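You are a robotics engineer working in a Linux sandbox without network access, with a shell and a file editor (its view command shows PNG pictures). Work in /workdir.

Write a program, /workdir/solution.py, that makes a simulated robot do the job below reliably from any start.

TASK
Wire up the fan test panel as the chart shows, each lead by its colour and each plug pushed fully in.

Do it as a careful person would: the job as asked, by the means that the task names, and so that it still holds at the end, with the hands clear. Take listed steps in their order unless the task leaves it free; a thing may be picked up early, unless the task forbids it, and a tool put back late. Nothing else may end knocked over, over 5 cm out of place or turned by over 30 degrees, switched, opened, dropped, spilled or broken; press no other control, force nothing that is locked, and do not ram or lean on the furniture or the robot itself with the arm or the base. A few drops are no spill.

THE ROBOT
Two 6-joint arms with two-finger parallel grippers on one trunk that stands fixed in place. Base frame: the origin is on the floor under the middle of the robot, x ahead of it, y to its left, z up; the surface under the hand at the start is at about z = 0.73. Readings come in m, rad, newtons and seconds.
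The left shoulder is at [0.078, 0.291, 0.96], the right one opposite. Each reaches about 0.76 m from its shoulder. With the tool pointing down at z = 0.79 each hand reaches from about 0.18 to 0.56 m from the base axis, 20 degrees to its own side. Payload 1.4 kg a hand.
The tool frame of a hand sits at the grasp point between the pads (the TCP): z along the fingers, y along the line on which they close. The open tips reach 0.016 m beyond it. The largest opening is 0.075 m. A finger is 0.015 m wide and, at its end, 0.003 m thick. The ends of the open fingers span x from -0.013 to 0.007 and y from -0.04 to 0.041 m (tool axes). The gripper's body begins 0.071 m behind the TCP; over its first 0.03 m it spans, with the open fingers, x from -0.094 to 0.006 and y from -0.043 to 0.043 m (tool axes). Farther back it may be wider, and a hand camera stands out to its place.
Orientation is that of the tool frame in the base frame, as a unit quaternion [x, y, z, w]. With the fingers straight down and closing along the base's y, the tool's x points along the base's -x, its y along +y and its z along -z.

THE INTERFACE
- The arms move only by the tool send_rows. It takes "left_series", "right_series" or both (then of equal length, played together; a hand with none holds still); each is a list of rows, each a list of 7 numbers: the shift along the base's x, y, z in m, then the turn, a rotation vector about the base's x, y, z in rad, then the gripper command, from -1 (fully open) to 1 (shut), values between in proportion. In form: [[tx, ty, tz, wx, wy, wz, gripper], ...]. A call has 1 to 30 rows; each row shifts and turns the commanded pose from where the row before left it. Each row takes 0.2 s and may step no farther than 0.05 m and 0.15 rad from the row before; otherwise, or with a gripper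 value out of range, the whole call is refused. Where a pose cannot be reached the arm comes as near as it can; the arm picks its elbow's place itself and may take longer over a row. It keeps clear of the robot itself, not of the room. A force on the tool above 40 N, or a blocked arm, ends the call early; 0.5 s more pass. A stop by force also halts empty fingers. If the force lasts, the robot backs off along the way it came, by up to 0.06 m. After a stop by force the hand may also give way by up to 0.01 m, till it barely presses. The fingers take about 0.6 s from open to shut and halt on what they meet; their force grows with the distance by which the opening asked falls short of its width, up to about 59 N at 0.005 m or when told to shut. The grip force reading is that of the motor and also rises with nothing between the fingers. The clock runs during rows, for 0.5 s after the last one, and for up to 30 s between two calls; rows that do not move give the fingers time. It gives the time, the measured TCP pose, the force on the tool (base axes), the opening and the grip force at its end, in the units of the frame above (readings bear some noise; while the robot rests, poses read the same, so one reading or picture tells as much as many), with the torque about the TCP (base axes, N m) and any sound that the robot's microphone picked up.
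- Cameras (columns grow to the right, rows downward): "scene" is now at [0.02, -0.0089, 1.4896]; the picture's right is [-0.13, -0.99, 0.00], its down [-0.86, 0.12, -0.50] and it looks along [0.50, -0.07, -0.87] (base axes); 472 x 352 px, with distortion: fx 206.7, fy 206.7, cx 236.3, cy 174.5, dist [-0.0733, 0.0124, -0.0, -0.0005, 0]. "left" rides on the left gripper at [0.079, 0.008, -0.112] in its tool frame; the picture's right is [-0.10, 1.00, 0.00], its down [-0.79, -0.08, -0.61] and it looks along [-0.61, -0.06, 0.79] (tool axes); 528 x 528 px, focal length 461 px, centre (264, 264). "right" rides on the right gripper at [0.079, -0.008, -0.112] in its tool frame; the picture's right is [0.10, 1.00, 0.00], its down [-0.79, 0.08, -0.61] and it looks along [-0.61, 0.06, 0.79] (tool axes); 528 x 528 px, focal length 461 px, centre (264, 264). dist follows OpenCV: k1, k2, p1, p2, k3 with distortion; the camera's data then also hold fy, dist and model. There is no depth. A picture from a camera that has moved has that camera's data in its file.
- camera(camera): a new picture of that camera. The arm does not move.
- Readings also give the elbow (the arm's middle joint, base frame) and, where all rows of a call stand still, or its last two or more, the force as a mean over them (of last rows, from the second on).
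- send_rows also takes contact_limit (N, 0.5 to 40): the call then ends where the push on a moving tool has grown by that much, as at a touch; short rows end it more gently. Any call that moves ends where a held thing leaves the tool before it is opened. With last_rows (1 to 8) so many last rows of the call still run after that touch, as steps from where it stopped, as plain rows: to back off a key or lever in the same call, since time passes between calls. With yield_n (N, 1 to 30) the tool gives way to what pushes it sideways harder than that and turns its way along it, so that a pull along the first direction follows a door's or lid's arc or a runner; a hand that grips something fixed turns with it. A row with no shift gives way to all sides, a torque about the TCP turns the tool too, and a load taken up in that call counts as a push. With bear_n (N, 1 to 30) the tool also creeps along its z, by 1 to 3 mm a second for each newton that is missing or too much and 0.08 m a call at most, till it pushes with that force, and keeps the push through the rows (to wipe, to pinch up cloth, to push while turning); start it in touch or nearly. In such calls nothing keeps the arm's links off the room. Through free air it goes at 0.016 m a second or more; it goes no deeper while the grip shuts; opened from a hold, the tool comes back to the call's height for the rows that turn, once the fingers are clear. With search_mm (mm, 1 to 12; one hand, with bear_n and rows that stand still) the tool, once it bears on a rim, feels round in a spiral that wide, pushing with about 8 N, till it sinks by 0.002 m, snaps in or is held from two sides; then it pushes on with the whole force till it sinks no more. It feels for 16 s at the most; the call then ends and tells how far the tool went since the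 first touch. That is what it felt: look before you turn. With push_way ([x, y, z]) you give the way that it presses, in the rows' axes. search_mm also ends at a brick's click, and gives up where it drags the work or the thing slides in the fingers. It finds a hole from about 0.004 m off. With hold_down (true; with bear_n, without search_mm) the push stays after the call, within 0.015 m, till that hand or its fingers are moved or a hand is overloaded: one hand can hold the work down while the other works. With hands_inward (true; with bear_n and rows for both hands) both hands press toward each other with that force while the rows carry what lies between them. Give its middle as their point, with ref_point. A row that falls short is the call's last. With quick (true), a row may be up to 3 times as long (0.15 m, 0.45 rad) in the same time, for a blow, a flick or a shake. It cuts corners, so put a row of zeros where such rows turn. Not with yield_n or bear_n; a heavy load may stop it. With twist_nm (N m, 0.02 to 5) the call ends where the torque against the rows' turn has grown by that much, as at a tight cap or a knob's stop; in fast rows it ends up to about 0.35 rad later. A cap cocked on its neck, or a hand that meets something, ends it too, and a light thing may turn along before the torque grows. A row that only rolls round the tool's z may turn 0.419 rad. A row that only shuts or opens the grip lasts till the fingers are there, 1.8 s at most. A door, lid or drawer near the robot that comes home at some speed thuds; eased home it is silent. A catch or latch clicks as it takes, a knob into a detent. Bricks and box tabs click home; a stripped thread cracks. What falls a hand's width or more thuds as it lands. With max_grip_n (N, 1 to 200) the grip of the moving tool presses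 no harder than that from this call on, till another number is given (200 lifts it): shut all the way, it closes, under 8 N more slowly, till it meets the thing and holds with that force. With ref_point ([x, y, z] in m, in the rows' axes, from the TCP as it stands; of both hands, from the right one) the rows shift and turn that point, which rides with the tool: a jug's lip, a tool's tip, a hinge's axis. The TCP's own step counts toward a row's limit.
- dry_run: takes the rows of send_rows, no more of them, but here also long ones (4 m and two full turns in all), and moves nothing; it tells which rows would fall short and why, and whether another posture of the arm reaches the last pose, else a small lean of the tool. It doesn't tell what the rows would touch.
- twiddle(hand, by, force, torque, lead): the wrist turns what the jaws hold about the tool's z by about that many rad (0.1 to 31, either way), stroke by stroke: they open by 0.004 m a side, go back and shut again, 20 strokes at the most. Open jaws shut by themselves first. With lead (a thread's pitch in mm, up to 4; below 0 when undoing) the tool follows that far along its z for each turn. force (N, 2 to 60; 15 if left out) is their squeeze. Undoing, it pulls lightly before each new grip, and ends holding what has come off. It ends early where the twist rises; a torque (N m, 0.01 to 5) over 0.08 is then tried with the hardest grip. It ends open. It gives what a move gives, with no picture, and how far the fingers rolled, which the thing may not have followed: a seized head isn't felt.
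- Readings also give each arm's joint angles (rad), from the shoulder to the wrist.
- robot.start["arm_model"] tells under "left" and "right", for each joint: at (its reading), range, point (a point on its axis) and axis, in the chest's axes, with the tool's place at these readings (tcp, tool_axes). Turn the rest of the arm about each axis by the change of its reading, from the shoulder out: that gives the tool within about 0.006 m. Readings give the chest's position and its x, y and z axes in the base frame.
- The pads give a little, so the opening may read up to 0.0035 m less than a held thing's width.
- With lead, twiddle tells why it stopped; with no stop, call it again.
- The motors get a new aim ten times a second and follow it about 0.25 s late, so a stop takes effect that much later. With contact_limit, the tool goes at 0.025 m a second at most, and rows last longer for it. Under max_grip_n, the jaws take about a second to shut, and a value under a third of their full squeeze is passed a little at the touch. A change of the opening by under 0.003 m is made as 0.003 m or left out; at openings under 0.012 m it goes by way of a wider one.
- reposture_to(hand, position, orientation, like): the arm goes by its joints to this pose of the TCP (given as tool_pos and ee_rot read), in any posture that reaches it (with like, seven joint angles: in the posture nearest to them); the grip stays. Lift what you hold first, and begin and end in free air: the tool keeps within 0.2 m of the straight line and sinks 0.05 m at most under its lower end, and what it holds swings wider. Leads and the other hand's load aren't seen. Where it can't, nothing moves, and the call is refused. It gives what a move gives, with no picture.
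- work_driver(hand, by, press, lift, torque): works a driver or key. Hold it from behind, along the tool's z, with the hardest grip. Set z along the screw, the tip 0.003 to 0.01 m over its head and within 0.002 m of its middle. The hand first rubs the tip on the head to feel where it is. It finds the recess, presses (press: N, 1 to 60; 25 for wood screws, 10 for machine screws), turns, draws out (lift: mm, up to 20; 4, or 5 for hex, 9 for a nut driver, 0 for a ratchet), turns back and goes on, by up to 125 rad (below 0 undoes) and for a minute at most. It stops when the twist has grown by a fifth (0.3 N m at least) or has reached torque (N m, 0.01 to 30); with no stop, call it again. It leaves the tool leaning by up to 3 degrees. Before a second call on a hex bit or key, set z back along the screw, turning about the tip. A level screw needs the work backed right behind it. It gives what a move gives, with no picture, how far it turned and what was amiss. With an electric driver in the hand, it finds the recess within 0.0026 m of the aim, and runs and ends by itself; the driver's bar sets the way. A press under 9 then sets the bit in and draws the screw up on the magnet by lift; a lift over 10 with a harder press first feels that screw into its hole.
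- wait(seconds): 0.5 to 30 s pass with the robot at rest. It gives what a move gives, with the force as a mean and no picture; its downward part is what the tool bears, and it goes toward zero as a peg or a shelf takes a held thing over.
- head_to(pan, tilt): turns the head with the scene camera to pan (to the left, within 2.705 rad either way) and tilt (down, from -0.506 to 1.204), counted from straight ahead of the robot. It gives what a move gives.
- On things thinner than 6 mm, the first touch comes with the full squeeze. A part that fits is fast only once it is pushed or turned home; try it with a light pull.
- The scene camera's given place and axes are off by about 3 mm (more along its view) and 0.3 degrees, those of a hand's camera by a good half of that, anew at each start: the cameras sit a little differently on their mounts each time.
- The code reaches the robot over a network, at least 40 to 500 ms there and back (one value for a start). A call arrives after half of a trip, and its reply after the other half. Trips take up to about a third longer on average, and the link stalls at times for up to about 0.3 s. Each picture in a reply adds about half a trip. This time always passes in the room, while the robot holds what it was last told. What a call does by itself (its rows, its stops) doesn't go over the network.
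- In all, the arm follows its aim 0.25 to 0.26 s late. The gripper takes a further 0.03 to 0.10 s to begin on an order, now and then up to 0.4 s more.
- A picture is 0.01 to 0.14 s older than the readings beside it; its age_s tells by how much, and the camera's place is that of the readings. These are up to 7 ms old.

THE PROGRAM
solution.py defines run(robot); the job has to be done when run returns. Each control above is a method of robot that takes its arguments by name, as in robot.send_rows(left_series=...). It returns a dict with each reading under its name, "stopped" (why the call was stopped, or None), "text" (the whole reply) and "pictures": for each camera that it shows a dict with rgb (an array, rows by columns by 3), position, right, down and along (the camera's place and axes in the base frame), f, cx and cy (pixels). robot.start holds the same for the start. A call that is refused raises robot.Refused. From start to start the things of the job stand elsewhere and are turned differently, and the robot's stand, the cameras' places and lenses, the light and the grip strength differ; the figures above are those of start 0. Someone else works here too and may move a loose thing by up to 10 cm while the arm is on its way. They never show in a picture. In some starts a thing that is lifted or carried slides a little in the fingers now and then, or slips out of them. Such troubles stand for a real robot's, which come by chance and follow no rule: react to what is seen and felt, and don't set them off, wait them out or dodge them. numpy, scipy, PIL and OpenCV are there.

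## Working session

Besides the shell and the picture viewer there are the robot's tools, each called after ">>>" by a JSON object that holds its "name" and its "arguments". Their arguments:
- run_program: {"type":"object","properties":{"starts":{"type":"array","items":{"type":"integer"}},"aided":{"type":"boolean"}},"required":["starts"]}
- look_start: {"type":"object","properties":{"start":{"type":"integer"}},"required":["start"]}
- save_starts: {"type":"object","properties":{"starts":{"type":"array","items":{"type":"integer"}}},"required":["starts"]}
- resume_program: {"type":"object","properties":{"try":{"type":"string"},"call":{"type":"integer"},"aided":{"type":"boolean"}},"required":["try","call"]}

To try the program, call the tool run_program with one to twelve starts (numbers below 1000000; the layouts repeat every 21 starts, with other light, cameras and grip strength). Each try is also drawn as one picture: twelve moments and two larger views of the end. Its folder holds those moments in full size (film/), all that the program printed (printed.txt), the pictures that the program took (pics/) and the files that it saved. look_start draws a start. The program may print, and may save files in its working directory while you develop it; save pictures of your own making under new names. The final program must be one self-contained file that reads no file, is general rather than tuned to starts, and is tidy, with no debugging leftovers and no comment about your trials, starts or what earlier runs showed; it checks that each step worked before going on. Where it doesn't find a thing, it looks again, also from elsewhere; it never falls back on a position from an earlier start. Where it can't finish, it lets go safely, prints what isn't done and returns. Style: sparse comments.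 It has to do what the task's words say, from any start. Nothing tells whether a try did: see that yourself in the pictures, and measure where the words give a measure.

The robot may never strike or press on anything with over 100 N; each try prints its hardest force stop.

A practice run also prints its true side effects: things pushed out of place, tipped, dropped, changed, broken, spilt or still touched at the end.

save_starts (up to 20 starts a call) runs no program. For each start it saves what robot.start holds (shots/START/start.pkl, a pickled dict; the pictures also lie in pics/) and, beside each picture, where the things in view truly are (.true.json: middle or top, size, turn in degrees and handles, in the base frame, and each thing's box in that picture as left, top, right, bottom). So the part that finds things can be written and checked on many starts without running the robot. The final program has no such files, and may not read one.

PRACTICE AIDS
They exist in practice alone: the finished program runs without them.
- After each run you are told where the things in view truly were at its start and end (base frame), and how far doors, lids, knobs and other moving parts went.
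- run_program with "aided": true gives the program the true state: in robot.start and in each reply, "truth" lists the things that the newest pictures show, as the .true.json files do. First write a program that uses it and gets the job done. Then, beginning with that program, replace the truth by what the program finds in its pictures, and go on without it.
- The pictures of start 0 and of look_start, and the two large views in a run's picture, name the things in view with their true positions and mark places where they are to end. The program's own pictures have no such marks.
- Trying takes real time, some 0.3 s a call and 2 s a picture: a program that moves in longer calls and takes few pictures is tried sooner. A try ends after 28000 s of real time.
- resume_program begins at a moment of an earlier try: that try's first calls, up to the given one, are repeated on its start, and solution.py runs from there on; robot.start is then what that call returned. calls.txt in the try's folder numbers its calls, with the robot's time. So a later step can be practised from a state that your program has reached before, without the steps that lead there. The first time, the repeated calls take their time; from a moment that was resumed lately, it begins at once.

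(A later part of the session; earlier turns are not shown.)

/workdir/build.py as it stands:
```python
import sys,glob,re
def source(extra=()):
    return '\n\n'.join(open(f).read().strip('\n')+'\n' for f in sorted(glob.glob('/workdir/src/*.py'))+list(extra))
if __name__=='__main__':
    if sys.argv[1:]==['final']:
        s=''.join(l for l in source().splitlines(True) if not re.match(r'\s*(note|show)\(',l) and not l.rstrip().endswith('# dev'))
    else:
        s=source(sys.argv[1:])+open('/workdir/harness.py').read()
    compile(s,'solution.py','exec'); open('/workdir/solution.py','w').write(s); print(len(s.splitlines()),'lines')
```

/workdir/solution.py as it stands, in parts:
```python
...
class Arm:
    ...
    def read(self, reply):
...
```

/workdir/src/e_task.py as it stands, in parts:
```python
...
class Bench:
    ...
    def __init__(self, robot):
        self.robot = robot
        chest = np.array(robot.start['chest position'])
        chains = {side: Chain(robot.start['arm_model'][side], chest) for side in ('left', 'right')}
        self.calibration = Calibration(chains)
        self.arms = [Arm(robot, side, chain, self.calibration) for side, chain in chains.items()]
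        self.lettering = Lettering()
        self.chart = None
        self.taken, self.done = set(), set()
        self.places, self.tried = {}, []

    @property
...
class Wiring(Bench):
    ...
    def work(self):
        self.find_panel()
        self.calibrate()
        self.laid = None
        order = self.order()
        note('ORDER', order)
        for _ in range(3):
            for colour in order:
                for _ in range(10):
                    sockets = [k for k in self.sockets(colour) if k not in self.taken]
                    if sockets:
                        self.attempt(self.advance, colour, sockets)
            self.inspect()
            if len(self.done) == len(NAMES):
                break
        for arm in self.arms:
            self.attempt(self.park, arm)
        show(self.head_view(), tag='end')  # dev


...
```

```bash
cd /workdir && cat src/a_base.py src/c_plugs.py && cat harness.py
```

```text
"""Wires up the fan test panel.

Work is done in the panel's frame: the origin lies on the table under the middle of the
socket face, x points into the panel, y to the left, z up. A plug is given by the middle
of its shoulder (where the pin leaves the barrel) and the direction of its pin.
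"""
import itertools

import cv2
import numpy as np
from scipy.ndimage import gaussian_filter, gaussian_filter1d, map_coordinates, maximum_filter
from scipy.optimize import linear_sum_assignment
from scipy.spatial.transform import Rotation

TABLE_Z = 0.73
X, Y, Z = np.eye(3)

NAMES = 'L N IN 1 2 3 COM LOW MID HIGH AUX RUN A B'.split()
SOCKET_Y = np.array([305, 265, 195, 155, 115, 75, 5, -35, -75, -115, -155, -195, -265, -305]) / 1000
SOCKET_Z, SOCKET_R = 0.042, 0.0075
GROUPS = [(0, 1), (2, 5), (6, 11), (12, 13)]
FRAME_SIDE, FRAME_TOP, FRAME_BOTTOM = 0.0266, 0.0851, 0.0182
# The panel's case, the parts on top of it and its feet.
PANEL = [np.array([[0, -0.34, 0], [0.11, 0.34, 0.092]]), np.array([[0.017, -0.33, 0], [0.11, 0.33, 0.155]]),
         np.array([[0.008, -0.36, 0], [0.11, 0.36, 0.008]])]
TABLE = np.array([[-0.34, -0.56, -0.01], [0.2, 0.66, 0.02]])
WALL = np.array([[-1, 0.66, 0], [1, 1, 1]])

PIN, BARREL, RELIEF, RADIUS, AXIS_Z, CORD_R = 0.014, 0.030, 0.0115, 0.0069, 0.0065, 0.0022
HUES = {'red': 28, 'orange': 57, 'yellow': 81, 'green': 170, 'blue': 245}
COLOURS = list(HUES) + ['black', 'white']

JOINTS = [0, 1, 3, 4, 5, 6]
STICTION = np.array([5, 12, 9, 8, 5, 6]) / 1000
STIFFNESS = np.array([75, 75, 75, 10, 10, 10])
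PLAY = 0.0028
MOUNT = {'left': ([0.079, 0.0078, -0.1119], [-0.49642, -0.54776, 1.60167]),
         'right': ([0.079, -0.0078, -0.1119], [-0.53348, -0.48403, 1.41548])}
# One shut finger as the hand camera sees it, in tool axes.
FINGER = np.array([[8, 23, -68], [7, 23, -54], [6, 7, -10], [6, 2.1, 16], [5.5, 0.1, 16.5],
                   [-7.5, 1, 19.5], [-46, 1.8, -26], [-60, 2, -62]]) / 1000
FINGER_PAD = np.array([[7, 23, -54], [5.5, 0.1, 16.5], [5, 4, -52], [6, 4, -70]]) / 1000
GAP = 0.075
# The back of a hand camera, in tool axes, has to stay ahead of the robot's stand or above it.
CAMERA_BACK, STAND_X = np.array([0.1, 0, -0.12]), 0.178


def turn(w):
    return Rotation.from_rotvec(w).as_matrix()


def rotvec(R):
    return Rotation.from_matrix(R).as_rotvec()


def unit(v):
    return v / np.linalg.norm(v, axis=-1, keepdims=True)


def norm(v):
    return float(np.linalg.norm(v))


def wrap(a):
    return (a + np.pi) % (2 * np.pi) - np.pi


def heading(yaw):
    return np.array([np.cos(yaw), np.sin(yaw), 0.0])


def attitude(yaw, pitch):
    """Tool axes with the fingers leaning forward from straight down by pitch."""
    return turn(Z * yaw) @ turn(-Y * pitch) @ np.diag([-1.0, 1.0, -1.0])


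def on_face(y, z):
    y, z = np.broadcast_arrays(y, z)
    return np.stack([np.zeros(y.shape), y, z], -1)


def socket(k):
    return np.array([0.0, SOCKET_Y[k], SOCKET_Z])


def inside(points, box):
    return ((points >= box[0]) & (points <= box[1])).all(-1)


def robust_fit(residuals, noise, prior, steps=4, start=0.0):
    """Gauss-Newton with Cauchy weights about a zero-mean prior. Gives mean, covariance, weights."""
    x, info = start + np.zeros(len(prior)), np.linalg.inv(prior)
    r = residuals(x)
    jac = np.stack([(residuals(x + e * 1e-5) - r) / 1e-5 for e in np.eye(len(x))], 1)
    for step in range(steps):
        scale = 2 * noise * max(1.0, 2.0 ** (steps - 3 - step))
        w = 1 / (1 + (r / scale) ** 2)
        hess = info + jac.T @ (jac * (w / noise ** 2)[:, None])
        x = x - np.linalg.solve(hess, info @ x + jac.T @ (w * r / noise ** 2))
        r = residuals(x)
    return x, np.linalg.inv(hess), w


class Chain:
    """Kinematics of one arm in the base frame."""

    def __init__(self, model, chest):
        self.at = np.array(model['at'])[JOINTS]
        self.range = np.array(model['range'])[JOINTS]
        self.points = np.array(model['point'])[JOINTS] + chest
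        self.axes = unit(np.array(model['axis'])[JOINTS])
        self.skews = [np.cross(np.eye(3), a) for a in self.axes]
        self.tcp = np.array(model['tcp']) + chest
        self.tool = Rotation.from_matrix(np.array(model['tool_axes']).T).as_matrix()

    def forward(self, q):
        """Tool position, axes, Jacobian and the joints' places."""
        R, t, axes, points = np.eye(3), np.zeros(3), [], []
        for a, p, k, angle in zip(self.axes, self.points, self.skews, q - self.at):
            axes.append(R @ a)
            points.append(R @ p + t)
            R = R @ (np.eye(3) + np.sin(angle) * k + (1 - np.cos(angle)) * k @ k)
            t = points[-1] - R @ p
        tcp, axes, points = R @ self.tcp + t, np.array(axes), np.array(points)
        return tcp, R @ self.tool, np.r_[np.cross(axes, tcp - points).T, axes.T], points

    def inverse(self, p, R, q):
        """Joint angles near q that give the pose, or None."""
        for _ in range(30):
            tcp, tool, jac, _ = self.forward(q)
            error = np.r_[p - tcp, rotvec(R @ tool.T)]
            if np.abs(error).max() < 1e-5:
                return q
            step = np.linalg.solve(jac.T @ jac + 1e-4 * np.eye(6), jac.T @ error)
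            q = q + step * min(1.0, 0.5 / np.abs(step).max())
        return None

    def load(self, q):
        """Rough torque of the arm's own weight on each joint."""
        tcp, tool, jac, at = self.forward(q)
        parts = [((at[1] + at[2]) / 2, 1.2, 2), ((at[2] + at[3]) / 2, 1.0, 3), (at[4], 0.6, 4),
                 (tcp - tool @ [0.044, 0, 0.11], 0.8, 6)]
        torque = np.zeros(6)
        for centre, mass, n in parts:
            torque[:n] += (jac[3:, :n].T * np.cross(centre - at[:n], -9.8 * mass * Z)).sum(1)
        return torque


class Calibration:
    """Kalman filter for where the hands truly are, fed by what they see of the panel.

    State: the panel's place and yaw, then for each arm its joint offsets, its sag, its
    backlash and a short-lived rest of the pose error.
    """
    SIZE = 17
    REST = np.array([0.0008] * 3 + [0.0025] * 3)

    def __init__(self, chains):
        self.first = {side: 4 + self.SIZE * k for k, side in enumerate(chains)}
        self.chains = chains
        self.x = np.zeros(4 + 2 * self.SIZE)
        self.x[:3] = 0.5, 0, TABLE_Z
        self.cov = np.zeros((len(self.x),) * 2)
        self.cov[:4, :4] = np.diag([0.006, 0.004, 0.002, 0.01]) ** 2
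        self.seen_at = {side: chain.at for side, chain in chains.items()}
        for side, k in self.first.items():
            jac = chains[side].forward(chains[side].at)[2][:3]
            info = np.diag(np.radians([1.5, 1.5, 2, 3, 3, 3]) ** -2) + jac.T @ jac / 0.01 ** 2
            self.cov[k:k + 6, k:k + 6] = np.linalg.inv(info)
            rest = np.r_[0.001, 0.003, 0.003, 0.0004, 0.0005, self.REST]
            self.cov[k + 6:k + self.SIZE, k + 6:k + self.SIZE] = np.diag(rest ** 2)
            self.x[k + 9:k + 11] = PLAY, -0.0008

    def to_panel(self, p, R):
        W = turn(-Z * self.x[3])
        return W @ (p - self.x[:3]), W @ R

    def to_base(self, p, R):
        W = turn(Z * self.x[3])
        return W @ p + self.x[:3], W @ R

    def _terms(self, side, q, slack):
        terms = np.c_[np.eye(6), np.zeros((6, 5))]
        terms[[1, 2, 3], [6, 7, 8]] = (self.chains[side].load(q) - [0, 6, 4, 0, 0, 0])[1:4]
        terms[[0, 1], [9, 10]] = slack
        return terms

    def _memory(self, side, q):
        return np.exp(-norm(q - self.seen_at[side]) / 0.5)

    def pose(self, side, q, slack):
        k = self.first[side]
        own = self.x[k:k + self.SIZE]
        p, R = self.to_panel(*self.chains[side].forward(q + self._terms(side, q, slack) @ own[:11])[:2])
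        rest = own[11:] * self._memory(side, q)
        return p + rest[:3], turn(rest[3:]) @ R

    def joints(self, side, p, R, seed, slack):
        """The readings at which the tool is truly at this pose, or None."""
        k = self.first[side]
        own, q = self.x[k:k + self.SIZE], seed
        for _ in range(2):
            rest = own[11:] * self._memory(side, q)
            true = self.chains[side].inverse(*self.to_base(p - rest[:3], turn(-rest[3:]) @ R), q)
            if true is None:
                return None
            q = true - self._terms(side, true, slack) @ own[:11]
        return q

    def expect(self, side, q, slack):
        """Moves the filter on to these readings and gives the covariance of the tool's pose."""
        k = self.first[side]
        rest = slice(k + 11, k + self.SIZE)
        keep = min(self._memory(side, q), 0.95)
        self.x[rest] *= keep
        self.cov[rest] *= keep
        self.cov[:, rest] *= keep
        self.cov[rest, rest] += np.diag(self.REST ** 2) * (1 - keep ** 2)
        self.seen_at[side] = q
        terms, W = self._terms(side, q, slack), turn(-Z * self.x[3])
        jac = self.chains[side].forward(q + terms @ self.x[k:k + 11])[2]
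        self.jac = np.zeros((6, len(self.x)))
        self.jac[:3, :3] = -W
        self.jac[:, 3] = -np.r_[np.cross(Z, self.pose(side, q, slack)[0]), Z]
        self.jac[:, k:k + 11] = np.r_[W @ jac[:3], W @ jac[3:]] @ terms
        self.jac[:, rest] = np.eye(6)
        return self.jac @ self.cov @ self.jac.T

    def update(self, shift, cov):
        """Takes in the corrected pose (as a shift from the expected one) and its covariance."""
        prior = self.jac @ self.cov @ self.jac.T
        gain = self.cov @ self.jac.T @ np.linalg.inv(prior)
        self.x = self.x + gain @ shift
        self.cov = self.cov - gain @ (prior - cov) @ gain.T
        self.cov = (self.cov + self.cov.T) / 2


class View:
    """A picture with its camera's pose."""

    def __init__(self, picture, p=None, R=None):
        self.rgb = picture['rgb'].astype(np.float32)
        self.grey = self.rgb.mean(2)
        self.f = np.array([picture['f'], picture.get('fy', picture['f'])])
        self.centre = np.array([picture['cx'], picture['cy']]) - 0.5
        self.dist = picture.get('dist')
        self.p = np.array(picture['position']) if p is None else p
        self.R = np.c_[picture['right'], picture['down'], picture['along']] if R is None else R
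        self.free = np.ones(self.grey.shape, np.float32)
        self.tool = None
        self.registered = False
        self.colours = self.edges = None

    def project(self, points):
        local = (points - self.p) @ self.R
        uv = local[..., :2] / np.maximum(local[..., 2:], 1e-3)
        if self.dist is not None:
            r2 = np.minimum((uv ** 2).sum(-1, keepdims=True), 9.0)
            uv = uv * (1 + self.dist[0] * r2 + self.dist[1] * r2 ** 2)
        return uv * self.f + self.centre

    def at(self, uv, image, outside=0.0):
        if image.ndim == 3:
            return np.stack([self.at(uv, image[..., c], outside) for c in range(image.shape[2])], -1)
        return map_coordinates(image, [uv[..., 1], uv[..., 0]], order=1, cval=outside)

    def sample(self, points):
        """Grey values at these points; NaN where they are hidden or out of the picture."""
        uv = self.project(points)
        return np.where(self.at(uv, self.free) > 0.99, self.at(uv, self.grey), np.nan)

    def warp(self, points, image):
        uv = np.clip(self.project(points), -9, 9999).astype(np.float32)
        return cv2.remap(image, uv[..., 0], uv[..., 1], cv2.INTER_LINEAR)

    def on_table(self, uv):
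        """Where the rays through these pixels meet the table."""
        flat = (uv - self.centre) / self.f
        if self.dist is not None:
            flat = cv2.undistortPoints(flat.reshape(-1, 1, 2), np.eye(3), np.array(self.dist)).reshape(uv.shape)
        rays = np.concatenate([flat, np.ones(uv.shape[:-1] + (1,))], -1) @ self.R.T
        return self.p + rays * (-self.p[2] / np.minimum(rays[..., 2:], -0.01))

    def blocked(self, points, low, high):
        """Whether a box lies between the camera and each point."""
        rays = points - self.p + 1e-9
        a, b = (low - self.p) / rays, (high - self.p) / rays
        return np.maximum(np.minimum(a, b).max(-1), 0) < np.minimum(np.maximum(a, b).min(-1), 1)

    def moved(self, shift):
        """Camera pose after a shift and turn about the tool's point."""
        R = turn(shift[3:])
        return self.tool[0] + shift[:3] + R @ (self.p - self.tool[0]), R @ self.R

    def move(self, shift):
        self.p, self.R = self.moved(shift)
        self.tool = self.tool[0] + shift[:3], turn(shift[3:]) @ self.tool[1]

    def mask_fingers(self, width):
        hidden = np.zeros(self.grey.shape, np.uint8)
        for sign, outline in itertools.product((-1, 1), (FINGER, FINGER_PAD)):
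            points = (outline + Y * width / 2) * [1, sign, 1]
            uv = self.project(self.tool[0] + points @ self.tool[1].T)
            cv2.fillPoly(hidden, [np.round(uv * 8).astype(np.int32)], 1, shift=3)
        self.fingers = hidden.copy()
        hidden[int(0.745 * len(hidden)):] = 1
        self.free = 1 - cv2.dilate(hidden, np.ones((7, 7), np.uint8)).astype(np.float32)


def ramp(value, low, high):
    return np.clip((value - low) / (high - low), 0, 1)


class Colours:
    """How much each pixel of a view looks like each lead colour (0 to 1), judged against the table."""

    def __init__(self, view):
        def shrink(image):
            return cv2.resize(image, (image.shape[1] // 4, image.shape[0] // 4), interpolation=cv2.INTER_AREA)

        table = shrink(view.free) > 0.99
        spots = view.on_table(np.stack(np.indices(table.shape)[::-1], -1) * 4 + 1.5)
        table &= ~view.blocked(spots, *PANEL[0] + [[-0.002], [0.002]]) & inside(spots, TABLE)
        rgb = view.rgb if view.dist is not None else cv2.GaussianBlur(view.rgb, (0, 0), 0.7)
        usual = np.median(shrink(rgb)[table] if table.sum() > 100 else rgb[view.free > 0], 0)
        a, b, light = np.moveaxis(log_colour(np.log((rgb + 8) / (usual + 8)).astype(np.float32)), -1, 0)
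        chroma, hue = np.hypot(a, b), np.degrees(np.arctan2(b, a))
        self.of = {}
        for colour, own in HUES.items():
            width, full = (35, 0.55) if colour in ('green', 'blue') else (16, 0.8)
            self.of[colour] = ramp(chroma, 0.12, full) * ramp(abs((hue - own + 180) % 360 - 180), width, width - 6)
        plain = ramp(chroma, 0.35, 0.2)
        self.bare = (chroma < 0.17) & (light < 0.3) & (light > -0.6)
        weight = (table & (shrink(self.bare.astype(np.float32)) > 0.9)).astype(np.float32)
        size = 2 if view.dist is not None else int(np.clip(3.0 / view.p[2], 8, 24))
        filled = gaussian_filter(shrink(light) * weight, size / 2) / (gaussian_filter(weight, size / 2) + 1e-4)
        ground = np.clip(np.where(weight > 0, shrink(light), filled) * 100 + 128, 0, 255).astype(np.uint8)
        ground = (cv2.resize(cv2.medianBlur(ground, 2 * size + 1), light.shape[::-1]).astype(np.float32) - 128) / 100
        self.of['black'] = plain * ramp(ground - light, 0.3, 0.6)
        self.deep = ramp(ground - light, 0.5, 0.8)
        self.of['white'] = plain * ramp(light - ground, 0.1, 0.3)
< truncated lines 342-380 >
..., np.cross(self.way, across)])

    def points(self, local):
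        return self.shoulder + local @ self.axes

    def out_of(self, p, R):
        return Plug(self.colour, p + R @ self.shoulder, R @ self.way, self.score)

    def into(self, p, R):
        return Plug(self.colour, (self.shoulder - p) @ R, self.way @ R, self.score)

    def overlaps(self, other):
        a, b = (plug.points(np.outer(np.linspace(-BARREL, 0, 7), X))[:, :2] for plug in (self, other))
        return np.linalg.norm(a[:, None] - b, axis=2).min() < 0.0085

    def reversed(self):
        return Plug(self.colour, self.shoulder - self.way * BARREL, -self.way, self.score)


def plug_templates(step):
    """Kernels for the barrel, its flanks, its tail and the room ahead of it, at every 10 degrees."""
    reach = int(0.046 / step)
    dx, dy = np.mgrid[-reach:reach + 1, -reach:reach + 1] * step
    for yaw in np.radians(np.arange(-180, 180, 10)):
        s, t = dx * np.cos(yaw) + dy * np.sin(yaw), abs(dy * np.cos(yaw) - dx * np.sin(yaw))
        parts = [(abs(s) < 0.013) & (t < 0.0055), (abs(s) < 0.02) & (t > 0.0115) & (t < 0.017),
                 (s < -0.02) & (s > -0.042) & (t < 0.003), (s > 0.026) & (s < 0.042) & (t < 0.004)]
        yield yaw, [(part / part.sum()).astype(np.float32) for part in parts]


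def mesh(xs, ys, zs):
    return np.stack(np.meshgrid(xs, ys, zs, indexing='ij'), -1)


def find_plugs(view, colour, boxes, around, reach, least=0.3):
    """Rough poses of the plugs of that colour that lie on the table, best first. The boxes hide what is behind them."""
    step = 0.002
    spans = (np.arange(middle - half, middle + half, step) for middle, half in zip(around, np.add(reach, [0.04, 0.04])))
    grid = mesh(*spans, AXIS_Z)[:, :, 0]
    seen = view.warp(grid, view.free) * inside(grid, TABLE)
    for low, high in boxes:
        seen[view.blocked(grid, low, high)] = 0
    flat = view.warp(grid, colours(view).of[colour].astype(np.float32)) * seen
    best, way = np.zeros_like(flat), np.zeros_like(flat)
    for yaw, (barrel, flanks, tail, ahead) in plug_templates(step):
        score = cv2.filter2D(flat, -1, 0.85 * barrel - 0.7 * flanks + 0.25 * tail - 0.3 * ahead)
        way[score > best] = yaw
        best = np.maximum(best, score)
    bare = view.warp(grid, colours(view).bare.astype(np.float32))
    best *= ramp(gaussian_filter(bare * seen, 12) / (gaussian_filter(seen, 12) + 0.01), 0.25, 0.5)
    rows, columns = np.nonzero((best == maximum_filter(best, 7)) & (best > least))
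    plugs = []
    for i, j in sorted(zip(rows, columns), key=lambda ij: -best[ij]):
        plug = Plug(colour, grid[i, j] + heading(way[i, j]) * BARREL / 2, heading(way[i, j]), float(best[i, j]))
        if all(norm(plug.middle - other.middle) > 0.012 for other in plugs):
            plugs.append(plug)
    return plugs


def plug_outline(view, plug):
    """Points (along the plug, across it, up) on its outline in this view, with their normals in the picture."""
    angles = np.linspace(0, 2 * np.pi, 40, endpoint=False)

    def hull(rings):
        points = np.concatenate([np.c_[np.full(40, s), r * np.cos(angles), r * np.sin(angles)] for s, r in rings])
        uv = view.project(plug.points(points)).astype(np.float32)
        order = cv2.convexHull(uv, returnPoints=False)[:, 0]
        return points[order], uv[order]

    barrel = hull([(0, RADIUS - 0.001), (-0.001, RADIUS), (0.001 - BARREL, RADIUS), (-BARREL, RADIUS - 0.001)])
    relief = hull([(-BARREL, 0.0043), (-BARREL - RELIEF, 0.0027)])
    cord = hull([(-BARREL - RELIEF, 0.0024), (-BARREL - RELIEF - 0.02, 0.0045)])
    pin = hull([(0, 0.0022), (PIN, 0.0022)])
    points, normals = [], []
    for (corners, uv), others in ((barrel, (relief, cord, pin)), (relief, (barrel, cord))):
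        corners, uv = np.r_[corners, corners[:1]], np.r_[uv, uv[:1]]
        length = np.r_[0, np.cumsum(np.linalg.norm(np.diff(uv, axis=0), axis=1))]
        for s in np.arange(0, length[-1], max(2.0, length[-1] / 70)):
            k = np.searchsorted(length, s, 'right') - 1
            t = (s - length[k]) / (length[k + 1] - length[k])
            pixel = (uv[k] + t * (uv[k + 1] - uv[k])).tolist()
            if all(cv2.pointPolygonTest(other[1], pixel, True) < -1 for other in others):
                points.append(corners[k] + t * (corners[k + 1] - corners[k]))
                normal = unit(uv[k + 1] - uv[k])[::-1] * [1, -1]
                normals.append(normal * np.sign(normal @ (pixel - uv.mean(0))))
    return np.reshape(points, (-1, 3)), np.reshape(normals, (-1, 2))


def fit_plug(view, plug, spread, on_table=True):
    """Fits a plug's outline. Spread: the guess's deviations along, across, up, in yaw and in pitch.

    The score is the share of the outline in sight that was found. Black and white tell only on the table.
    """
    edges, own = edge_strength(view), colours(view).of[plug.colour]
    covered = np.maximum(colours(view).foreign(plug.colour, HUES), 1 - view.free)
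    trust = 0.7 if plug.colour in HUES else 0.5 if on_table else 0.0

    def pose(x):
        way = unit(plug.way + x[3:] @ plug.axes[1:])
        return Plug(plug.colour, plug.middle + x[:3] @ plug.axes + way * BARREL / 2, way)

    def merit(uv, normals):
        def look_up(image, offset=0, layer=()):
            u, v = np.moveaxis(np.clip(np.round(uv + offset * normals), 0, len(own) - 1).astype(int), -1, 0)
            return image[layer + (v, u)]

        sharp = look_up(edges, 0, (np.round(np.arctan2(normals[..., 1], normals[..., 0]) * 8 / np.pi).astype(int) % 8,))
        hidden = (look_up(covered, -3) > 0.4) | (uv.min(-1) < 2) | (uv.max(-1) > len(own) - 3)
        return np.where(hidden, 0.25, sharp * (1 - trust + trust * ramp(look_up(own, -3) - look_up(own, 3), 0, 0.6))), hidden

    points, normals = plug_outline(view, plug)
    if len(points) < 20:
        return None
    random, best = np.random.default_rng(0), np.zeros((1, 5))
    for count, scale in ((2000, 1.2), (60, 0.3), (40, 0.1)):
        xs = np.concatenate([best, *(best + scale * random.normal(size=(count, len(best), 5)) * spread)])
        lever = points + X * BARREL / 2
        local = points + xs[:, None, :3] + np.cross(np.c_[0 * xs[:, 0], -xs[:, 4], xs[:, 3]][:, None], lever)
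        scores = merit(view.project(plug.points(local)), normals)[0].mean(1) - 0.015 * ((xs / spread) ** 2).sum(1)
        best = xs[np.argsort(-scores)[:15]]
    # Neighbouring edge points err alike, the more so where a shadow passes for the plug.
    x, logs, weight = best[0], np.log(view.rgb + 15), 0.25 if plug.colour in HUES else 0.06
    for span in (3, 2):
        points, normals = plug_outline(view, pose(x))
        uv, offsets = view.project(pose(x).points(points)), np.arange(-span - 3, span + 3.1, 0.5)
        line, i = uv[:, None] + normals[:, None] * offsets[:, None], np.arange(len(uv))
        value, hidden = merit(line, normals[:, None])
        slope = np.linalg.norm(gaussian_filter1d(view.at(line, view.rgb if plug.colour in HUES else logs), 1.6, axis=1, order=1), axis=2)
        k = (value * np.sqrt(slope) * np.exp(-0.3 * (offsets / span) ** 2))[:, 6:-6].argmax(1) + 6
        in_sight = ~hidden[:, len(offsets) // 2]
        good = in_sight & (value[i, k] > 0.35)
        if good.sum() < 12:
            return None
        for _ in range(2):
            k = k + np.argmax([slope[i, k - 1], slope[i, k], slope[i, k + 1]], 0) - 1
        found, start = uv + normals * (offsets[0] + 0.5 * peak(slope, k))[:, None], x
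        x, _, weights = robust_fit(lambda x: ((view.project(pose(x).points(points)) - found) * normals).sum(1)[good],
                                   np.full(good.sum(), 0.6), np.diag(np.square(spread)) * weight, start=start)
    fitted = pose(x)
    good[good] = weights > 0.3
    fitted.score = good.sum() / max((0.7 if on_table else 0.4) * len(uv), in_sight.sum())
    front = (points[:, 0] > -0.0015) & (normals @ unit(view.project(fitted.tip) - view.project(fitted.middle)) > 0.5)
    if on_table and good[front].sum() < 2:
        fitted.score /= 2
    return fitted


def filled(view, plug):
    """Whether the barrel shows the plug's own colour wherever no cord lies over it."""
    sight = unit(plug.middle - view.p)
    across = unit(np.cross(sight, plug.way))
    body = plug.middle + mesh(np.linspace(-0.011, 0.011, 9), np.linspace(-0.0048, 0.0048, 5), 0)[..., :2] @ [plug.way, across]
    uv = view.project(body)
    own = (view.at(uv, colours(view).of[plug.colour] * view.free) > 0.4).mean()
    other = (view.at(uv, np.maximum(colours(view).foreign(plug.colour), 1 - view.free), 1) > 0.3).mean()
    return own > 0.4 and own + other > (0.7 if plug.colour == 'white' else 0.85)


def has_tail(view, plug):
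    """How clearly a cord leaves the plug's rear."""
    own = np.maximum(colours(view).of[plug.colour], 0.4 * colours(view).foreign(plug.colour))
    rays = mesh(np.linspace(-0.3, 0.3, 9), np.linspace(0.004, 0.032, 8), 0)[:, :, 0]
    local = np.stack([-BARREL - rays[..., 1], rays[..., 0] * rays[..., 1], -0.1 * rays[..., 1]], -1)
    uv = view.project(plug.points(local))
    return np.where(view.at(uv, view.free) > 0.99, view.at(uv, own), 0.4).mean(1).max()


def lying_plugs(view, colour, boxes, around, reach):
    """The plugs of that colour on the table near a place, surest first."""
    fits = [fit_plug(view, guess, [0.005, 0.002, 0.001, 0.15, 0.03])
            for rough in find_plugs(view, colour, boxes, around, reach)[:6] for guess in (rough, rough.reversed())]
    fits = [plug for plug in fits if plug and plug.score > 0.4 and filled(view, plug) and has_tail(view, plug) > 0.3]
    plugs = []
    for plug in sorted(fits, key=lambda plug: -plug.score - 0.6 * has_tail(view, plug)):
        if not any(plug.overlaps(other) for other in plugs):
            plugs.append(plug)
    return plugs


def clutter(view, without=None):
    """How surely each pixel shows some lead; a mere shadow counts for little."""
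    maps = colours(view).of
    return np.max([own * colours(view).deep if colour == 'black' else own for colour, own in maps.items() if colour != without], 0)


def is_covered(view, plug):
    """Whether a cord lies over the plug or where the fingers are to come down."""
    body = np.zeros(view.grey.shape, np.uint8)
    outline = view.project(plug.points(plug_outline(view, plug)[0])).astype(np.int32)
    cv2.fillConvexPoly(body, cv2.convexHull(outline), 1)
    reach = round(0.003 * view.f[0] / norm(plug.middle - view.p))
    body = cv2.dilate(body, np.ones((2 * reach + 1,) * 2, np.uint8))
    lead = np.where(body, colours(view).foreign(plug.colour, list(HUES) + ['white'] * (plug.colour != 'black')), clutter(view))
    if plug.colour == 'black':
        lead = np.maximum(lead, colours(view).of['white'])
    uv = view.project(plug.points(mesh(np.arange(-0.036, -0.003, 0.001), np.arange(-0.015, 0.0151, 0.001), 0)))
    area = (view.at(uv, lead * view.free) > 0.5).sum()
    note('cover', plug.colour, area)
    return area > 55


def trace_cord(view, plug):
    """Points every 5 mm along the plug's cord, as far as it shows."""
    own = colours(view).of[plug.colour]
    hidden = np.maximum(colours(view).foreign(plug.colour), 1 - view.free)
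    reward = gaussian_filter(np.maximum(own * view.free, 0.6 * hidden), 2.0) - 0.45
    paths, yaws, scores = plug.points(-X * (BARREL + RELIEF))[None, None], np.array([plug.yaw + np.pi]), np.zeros(1)
    paths[..., 2] = 2 * CORD_R
    bends = np.linspace(-0.36, 0.36, 7)
    for _ in range(36):
        yaws = (yaws[:, None] + bends).ravel()
        paths = np.repeat(paths, len(bends), 0)
        ends = paths[:, -1] + 0.005 * np.c_[np.cos(yaws), np.sin(yaws), 0 * yaws]
        scores = (scores[:, None] - 2.5 * bends ** 2).ravel() + view.at(view.project(ends), reward)
        order = np.argsort(-scores)
        keep = order[np.sort(np.unique(np.round(np.c_[ends[order] / 0.0012, yaws[order] / 0.15]), axis=0, return_index=True)[1])[:80]]
        paths, yaws, scores = np.concatenate([paths, ends[:, None]], 1)[keep], yaws[keep], scores[keep]
    return paths[0, :1 + np.argmax(np.cumsum(view.at(view.project(paths[0]), reward, -0.1)))]


def free_stretches(view, plug):
    """Places where the plug's cord can be pinched, nearest first.

    Each is given as the length of lead from there to the shoulder and the plug as if that were straight.
    """
    path, lead = trace_cord(view, plug), np.maximum(clutter(view), 1 - view.free)
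    flanks = np.r_[np.arange(-0.012, -0.0045, 0.001), np.arange(0.005, 0.0125, 0.001)]
    for k in range(2, len(path) - 2):
        way, length = unit(path[k - 2] - path[k + 2]), BARREL + RELIEF + 0.005 * k
        straight = Plug(plug.colour, path[k] + way * length, way)
        along = np.linspace(-0.01, 0.01, 11) - length
        core, sides = (view.project(straight.points(mesh(along, across, 0))) for across in ([-0.001, 0, 0.001], flanks))
        if (view.at(core, colours(view).of[plug.colour]).max(1) > 0.4).all() and (view.at(sides, lead, 1) > 0.5).mean() < 0.05:
            yield length, straight


import pickle as _pickle, traceback as _tb
_notes, _run = [], run
def note(*a):
    _notes.append(' '.join(np.array2string(np.asarray(x), precision=2, suppress_small=True, max_line_width=200) if isinstance(x, np.ndarray) else '%.3f' % x if isinstance(x, float) else str(x) for x in a))
_shown, _count = [], [0]
def show(view, *plugs, tag=''):
    _shown.append(dict(n=_count[0], id=view.id, p=view.p, R=view.R, tool=view.tool, width=getattr(view, 'width', None), reg=view.registered, tag=tag,
                       plugs=[(p.colour, p.shoulder, p.way, p.score) for p in plugs if p is not None]))
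_init, _mask = View.__init__, View.mask_fingers
def _tagged(self, picture, *a):
    _init(self, picture, *a); self.id = picture.get('id')
def _masked(self, width):
    _mask(self, width); self.width = width
View.__init__, View.mask_fingers = _tagged, _masked
class _Recorder:
    def __init__(s, robot): s.robot, s.start, s.Refused, s.log = robot, robot.start, robot.Refused, []
    def __getattr__(s, name):
        def call(**k):
            try: r = getattr(s.robot, name)(**k)
            except s.Refused as e:
                s.log.append((name, k, str(e))); note('#%d %s REFUSED %s' % (len(s.log), name, e)); raise
            _count[0] = len(s.log) + 1
            for c, p in r.get('pictures', {}).items(): p['id'] = (_count[0], c)
            s.log.append((name, k, {**r, 'pictures': {c: {a: b for a, b in p.items() if a != 'rgb'} for c, p in r.get('pictures', {}).items()}}))
            note('   #%d %s t=%s %s' % (len(s.log), name, r.get('time'), r.get('stopped') or ''))
            return r
        return call
def run(robot):
    rec = _Recorder(robot)
    try: _run(rec)
    except Exception: print(_tb.format_exc()); note(_tb.format_exc())
    _pickle.dump((robot.start, rec.log), open('log.pkl', 'wb'))
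    _pickle.dump(_shown, open('shown.pkl', 'wb'))
    open('notes.txt', 'w').write('\n'.join(_notes) + '\n')
```

>>> {"name": "run_program", "arguments": {"starts": [2,4], "aided": true}}

```text
start 2: the program ran to its end; ended at 26 s after 15 calls; force stops 0; side effects: none; picture: runs/010_start2/film.png
truly, at the start (base frame, m): yellow test lead middle [0.346, 0.46, 0.733]; yellow test plug middle [0.48, 0.452, 0.736], turned -108.0 degrees; yellow test plug middle [0.46, 0.387, 0.736], turned -108.0 degrees; red test lead middle [0.316, 0.264, 0.733]; red test plug middle [0.449, 0.288, 0.736], turned -94.0 degrees; red test plug middle [0.444, 0.22, 0.736], turned -94.0 degrees; green test lead middle [0.266, 0.125, 0.734]; green test plug middle [0.401, 0.137, 0.736], turned -100.0 degrees; green test plug middle [0.39, 0.07, 0.736], turned -102.0 degrees; black test lead middle [0.347, 0.082, 0.733]; black test plug middle [0.482, 0.069, 0.736], turned -110.0 degrees; black test plug middle [0.458, 0.006, 0.736], turned -110.0 degrees; white test lead middle [0.35, -0.074, 0.733]; white test plug middle [0.479, -0.033, 0.736], turned -87.0 degrees; white test plug middle [0.482, -0.101, 0.736], turned -87.0 degrees; blue test lead middle [0.3, -0.278, 0.733]
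truly, at the end (base frame, m): yellow test lead middle [0.346, 0.46, 0.733]; yellow test plug middle [0.48, 0.452, 0.736], turned -108.0 degrees; yellow test plug middle [0.46, 0.387, 0.736], turned -108.0 degrees; red test lead middle [0.316, 0.264, 0.733]; red test plug middle [0.449, 0.288, 0.736], turned -94.0 degrees; red test plug middle [0.444, 0.22, 0.736], turned -94.0 degrees; green test lead middle [0.266, 0.125, 0.734]; green test plug middle [0.401, 0.137, 0.736], turned -100.0 degrees; green test plug middle [0.39, 0.07, 0.736], turned -102.0 degrees; black test lead middle [0.347, 0.082, 0.733]; black test plug middle [0.482, 0.069, 0.736], turned -110.0 degrees; black test plug middle [0.458, 0.006, 0.736], turned -110.0 degrees; white test lead middle [0.35, -0.074, 0.733]; white test plug middle [0.479, -0.033, 0.736], turned -87.0 degrees; white test plug middle [0.482, -0.101, 0.736], turned -87.0 degrees; blue test lead middle [0.3, -0.278, 0.733]
Traceback (most recent call last):
  File "solution.py", line 1705, in run
    try: _run(rec)
         ~~~~^^^^^
  File "solution.py", line 1669, in run
    job.work()
    ~~~~~~~~^^
  File "solution.py", line 1657, in work
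    self.attempt(self.advance, colour, sockets)
    ~~~~~~~~~~~~^^^^^^^^^^^^^^^^^^^^^^^^^^^^^^^
  File "solution.py", line 1619, in attempt
    return step(*arguments)
  File "solution.py", line 1583, in advance
    note('PLAN', colour, NAMES[k], plug.shoulder * 1000, np.degrees(plug.yaw), 'by cord' * by_cord, 'try', self.tries_at(plug))
                                                                               ~~~~~~~~~~^~~~~~~~~
TypeError: can't multiply sequence by non-int of type 'numpy.bool'

start 4: the program ran to its end; ended at 20 s after 15 calls; force stops 0; side effects: none; picture: runs/010_start4/film.png
truly, at the start (base frame, m): yellow test lead middle [0.266, 0.446, 0.734]; yellow test plug middle [0.384, 0.38, 0.736], turned -103.0 degrees; red test lead middle [0.336, 0.348, 0.733]; red test plug middle [0.463, 0.309, 0.736], turned -123.0 degrees; red test plug middle [0.431, 0.248, 0.736], turned -123.0 degrees; green test lead middle [0.343, 0.19, 0.733]; green test plug middle [0.478, 0.193, 0.736], turned -103.0 degrees; green test plug middle [0.462, 0.127, 0.736], turned -103.0 degrees; black test lead middle [0.339, 0.081, 0.733]; black test plug middle [0.473, 0.063, 0.736], turned -112.0 degrees; black test plug middle [0.447, 0.0, 0.736], turned -112.0 degrees; white test lead middle [0.314, -0.094, 0.734]; white test plug middle [0.433, -0.046, 0.736], turned -85.0 degrees; white test plug middle [0.453, -0.106, 0.737], turned -86.0 degrees; blue test lead middle [0.328, -0.132, 0.733]; blue test plug middle [0.459, -0.171, 0.736], turned -123.0 degrees
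truly, at the end (base frame, m): yellow test lead middle [0.266, 0.446, 0.734]; yellow test plug middle [0.401, 0.449, 0.736], turned -102.0 degrees; yellow test plug middle [0.384, 0.38, 0.736], turned -103.0 degrees; red test lead middle [0.336, 0.348, 0.733]; red test plug middle [0.463, 0.309, 0.736], turned -123.0 degrees; red test plug middle [0.431, 0.248, 0.736], turned -123.0 degrees; green test lead middle [0.343, 0.19, 0.733]; green test plug middle [0.478, 0.193, 0.736], turned -103.0 degrees; green test plug middle [0.462, 0.127, 0.736], turned -103.0 degrees; black test lead middle [0.339, 0.081, 0.733]; black test plug middle [0.473, 0.063, 0.736], turned -112.0 degrees; black test plug middle [0.447, 0.0, 0.736], turned -112.0 degrees; white test lead middle [0.314, -0.094, 0.734]; white test plug middle [0.433, -0.046, 0.736], turned -85.0 degrees; white test plug middle [0.453, -0.106, 0.737], turned -86.0 degrees; blue test lead middle [0.328, -0.132, 0.733]
Traceback (most recent call last):
  File "solution.py", line 1705, in run
    try: _run(rec)
         ~~~~^^^^^
  File "solution.py", line 1669, in run
    job.work()
    ~~~~~~~~^^
  File "solution.py", line 1657, in work
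    self.attempt(self.advance, colour, sockets)
    ~~~~~~~~~~~~^^^^^^^^^^^^^^^^^^^^^^^^^^^^^^^
  File "solution.py", line 1619, in attempt
    return step(*arguments)
  File "solution.py", line 1583, in advance
    note('PLAN', colour, NAMES[k], plug.shoulder * 1000, np.degrees(plug.yaw), 'by cord' * by_cord, 'try', self.tries_at(plug))
                                                                               ~~~~~~~~~~^~~~~~~~~
TypeError: can't multiply sequence by non-int of type 'numpy.bool'
```

```bash
cd /workdir && sed -i "s/'by cord' \* by_cord/'by cord' * int(by_cord)/" src/e_task.py && python3 - <<'E'
import re
s=open('src/e_task.py').read()
s=s.replace("        self.places, self.tried = {}, []\n","        self.places, self.tried, self.laid = {}, [], None\n").replace("        self.laid = None\n        order","        order")
open('src/e_task.py','w').write(s)
E
python3 build.py && python3 -m pyflakes solution.py 2>&1 | head
```

```text
1708 lines
python3.13: No module named pyflakes
```

>>> {"name": "run_program", "arguments": {"starts": [2,4], "aided": true}}

```text
start 2: the program ran to its end; ended at 1413 s after 871 calls; force stops 0; side effects: none; picture: runs/011_start2/film.png
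truly, at the start (base frame, m): yellow test lead middle [0.346, 0.46, 0.733]; yellow test plug middle [0.48, 0.452, 0.736], turned -108.0 degrees; yellow test plug middle [0.46, 0.387, 0.736], turned -108.0 degrees; red test lead middle [0.316, 0.264, 0.733]; red test plug middle [0.449, 0.288, 0.736], turned -94.0 degrees; red test plug middle [0.444, 0.22, 0.736], turned -94.0 degrees; green test lead middle [0.266, 0.125, 0.734]; green test plug middle [0.401, 0.137, 0.736], turned -100.0 degrees; green test plug middle [0.39, 0.07, 0.736], turned -102.0 degrees; black test lead middle [0.347, 0.082, 0.733]; black test plug middle [0.482, 0.069, 0.736], turned -110.0 degrees; black test plug middle [0.458, 0.006, 0.736], turned -110.0 degrees; white test lead middle [0.35, -0.074, 0.733]; white test plug middle [0.479, -0.033, 0.736], turned -87.0 degrees; white test plug middle [0.482, -0.101, 0.736], turned -87.0 degrees; blue test lead middle [0.3, -0.278, 0.733]
truly, at the end (base frame, m): yellow test lead middle [0.457, 0.024, 0.752]; yellow test plug middle [0.536, 0.115, 0.772], turned -90.0 degrees; red test lead middle [0.409, 0.247, 0.75]; red test plug middle [0.536, 0.305, 0.772], turned -90.0 degrees; red test plug middle [0.536, 0.195, 0.772], turned -90.0 degrees; green test lead middle [0.42, -0.016, 0.754]; green test plug middle [0.536, 0.075, 0.772], turned -90.0 degrees; green test plug middle [0.535, -0.115, 0.772], turned -90.0 degrees; black test lead middle [0.481, -0.16, 0.768]; black test plug middle [0.536, -0.304, 0.772], turned -92.0 degrees; black test plug middle [0.536, -0.194, 0.772], turned -91.0 degrees; white test lead middle [0.435, 0.04, 0.751]; white test plug middle [0.536, 0.155, 0.772], turned -89.0 degrees; white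 test plug middle [0.536, -0.035, 0.772], turned -90.0 degrees; blue test lead middle [0.477, 0.077, 0.77]; blue test plug middle [0.536, 0.005, 0.772], turned -89.0 degrees
Not done: A

start 4: the program ran to its end; ended at 827 s after 601 calls; force stops 0; side effects: none; picture: runs/011_start4/film.png
truly, at the start (base frame, m): yellow test lead middle [0.266, 0.446, 0.734]; yellow test plug middle [0.384, 0.38, 0.736], turned -103.0 degrees; red test lead middle [0.336, 0.348, 0.733]; red test plug middle [0.463, 0.309, 0.736], turned -123.0 degrees; red test plug middle [0.431, 0.248, 0.736], turned -123.0 degrees; green test lead middle [0.343, 0.19, 0.733]; green test plug middle [0.478, 0.193, 0.736], turned -103.0 degrees; green test plug middle [0.462, 0.127, 0.736], turned -103.0 degrees; black test lead middle [0.339, 0.081, 0.733]; black test plug middle [0.473, 0.063, 0.736], turned -112.0 degrees; black test plug middle [0.447, 0.0, 0.736], turned -112.0 degrees; white test lead middle [0.314, -0.094, 0.734]; white test plug middle [0.433, -0.046, 0.736], turned -85.0 degrees; white test plug middle [0.453, -0.106, 0.737], turned -86.0 degrees; blue test lead middle [0.328, -0.132, 0.733]; blue test plug middle [0.459, -0.171, 0.736], turned -123.0 degrees
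truly, at the end (base frame, m): yellow test lead middle [0.434, 0.068, 0.75]; yellow test plug middle [0.536, -0.025, 0.772], turned -90.0 degrees; yellow test plug middle [0.536, 0.165, 0.772], turned -90.0 degrees; red test lead middle [0.409, 0.303, 0.751]; red test plug middle [0.536, 0.355, 0.772], turned -90.0 degrees; red test plug middle [0.536, 0.245, 0.772], turned -90.0 degrees; green test lead middle [0.42, 0.05, 0.754]; green test plug middle [0.535, 0.125, 0.772], turned -90.0 degrees; green test plug middle [0.536, -0.065, 0.772], turned -91.0 degrees; black test lead middle [0.483, -0.111, 0.763]; black test plug middle [0.536, -0.254, 0.772], turned -92.0 degrees; black test plug middle [0.536, -0.144, 0.772], turned -92.0 degrees; white test lead middle [0.386, 0.022, 0.743]; white test plug middle [0.536, 0.015, 0.772], turned -90.0 degrees; white test plug middle [0.446, 0.081, 0.74], turned -37.0 degrees; blue test lead middle [0.399, 0.008, 0.75]
Not done: N, 1
```

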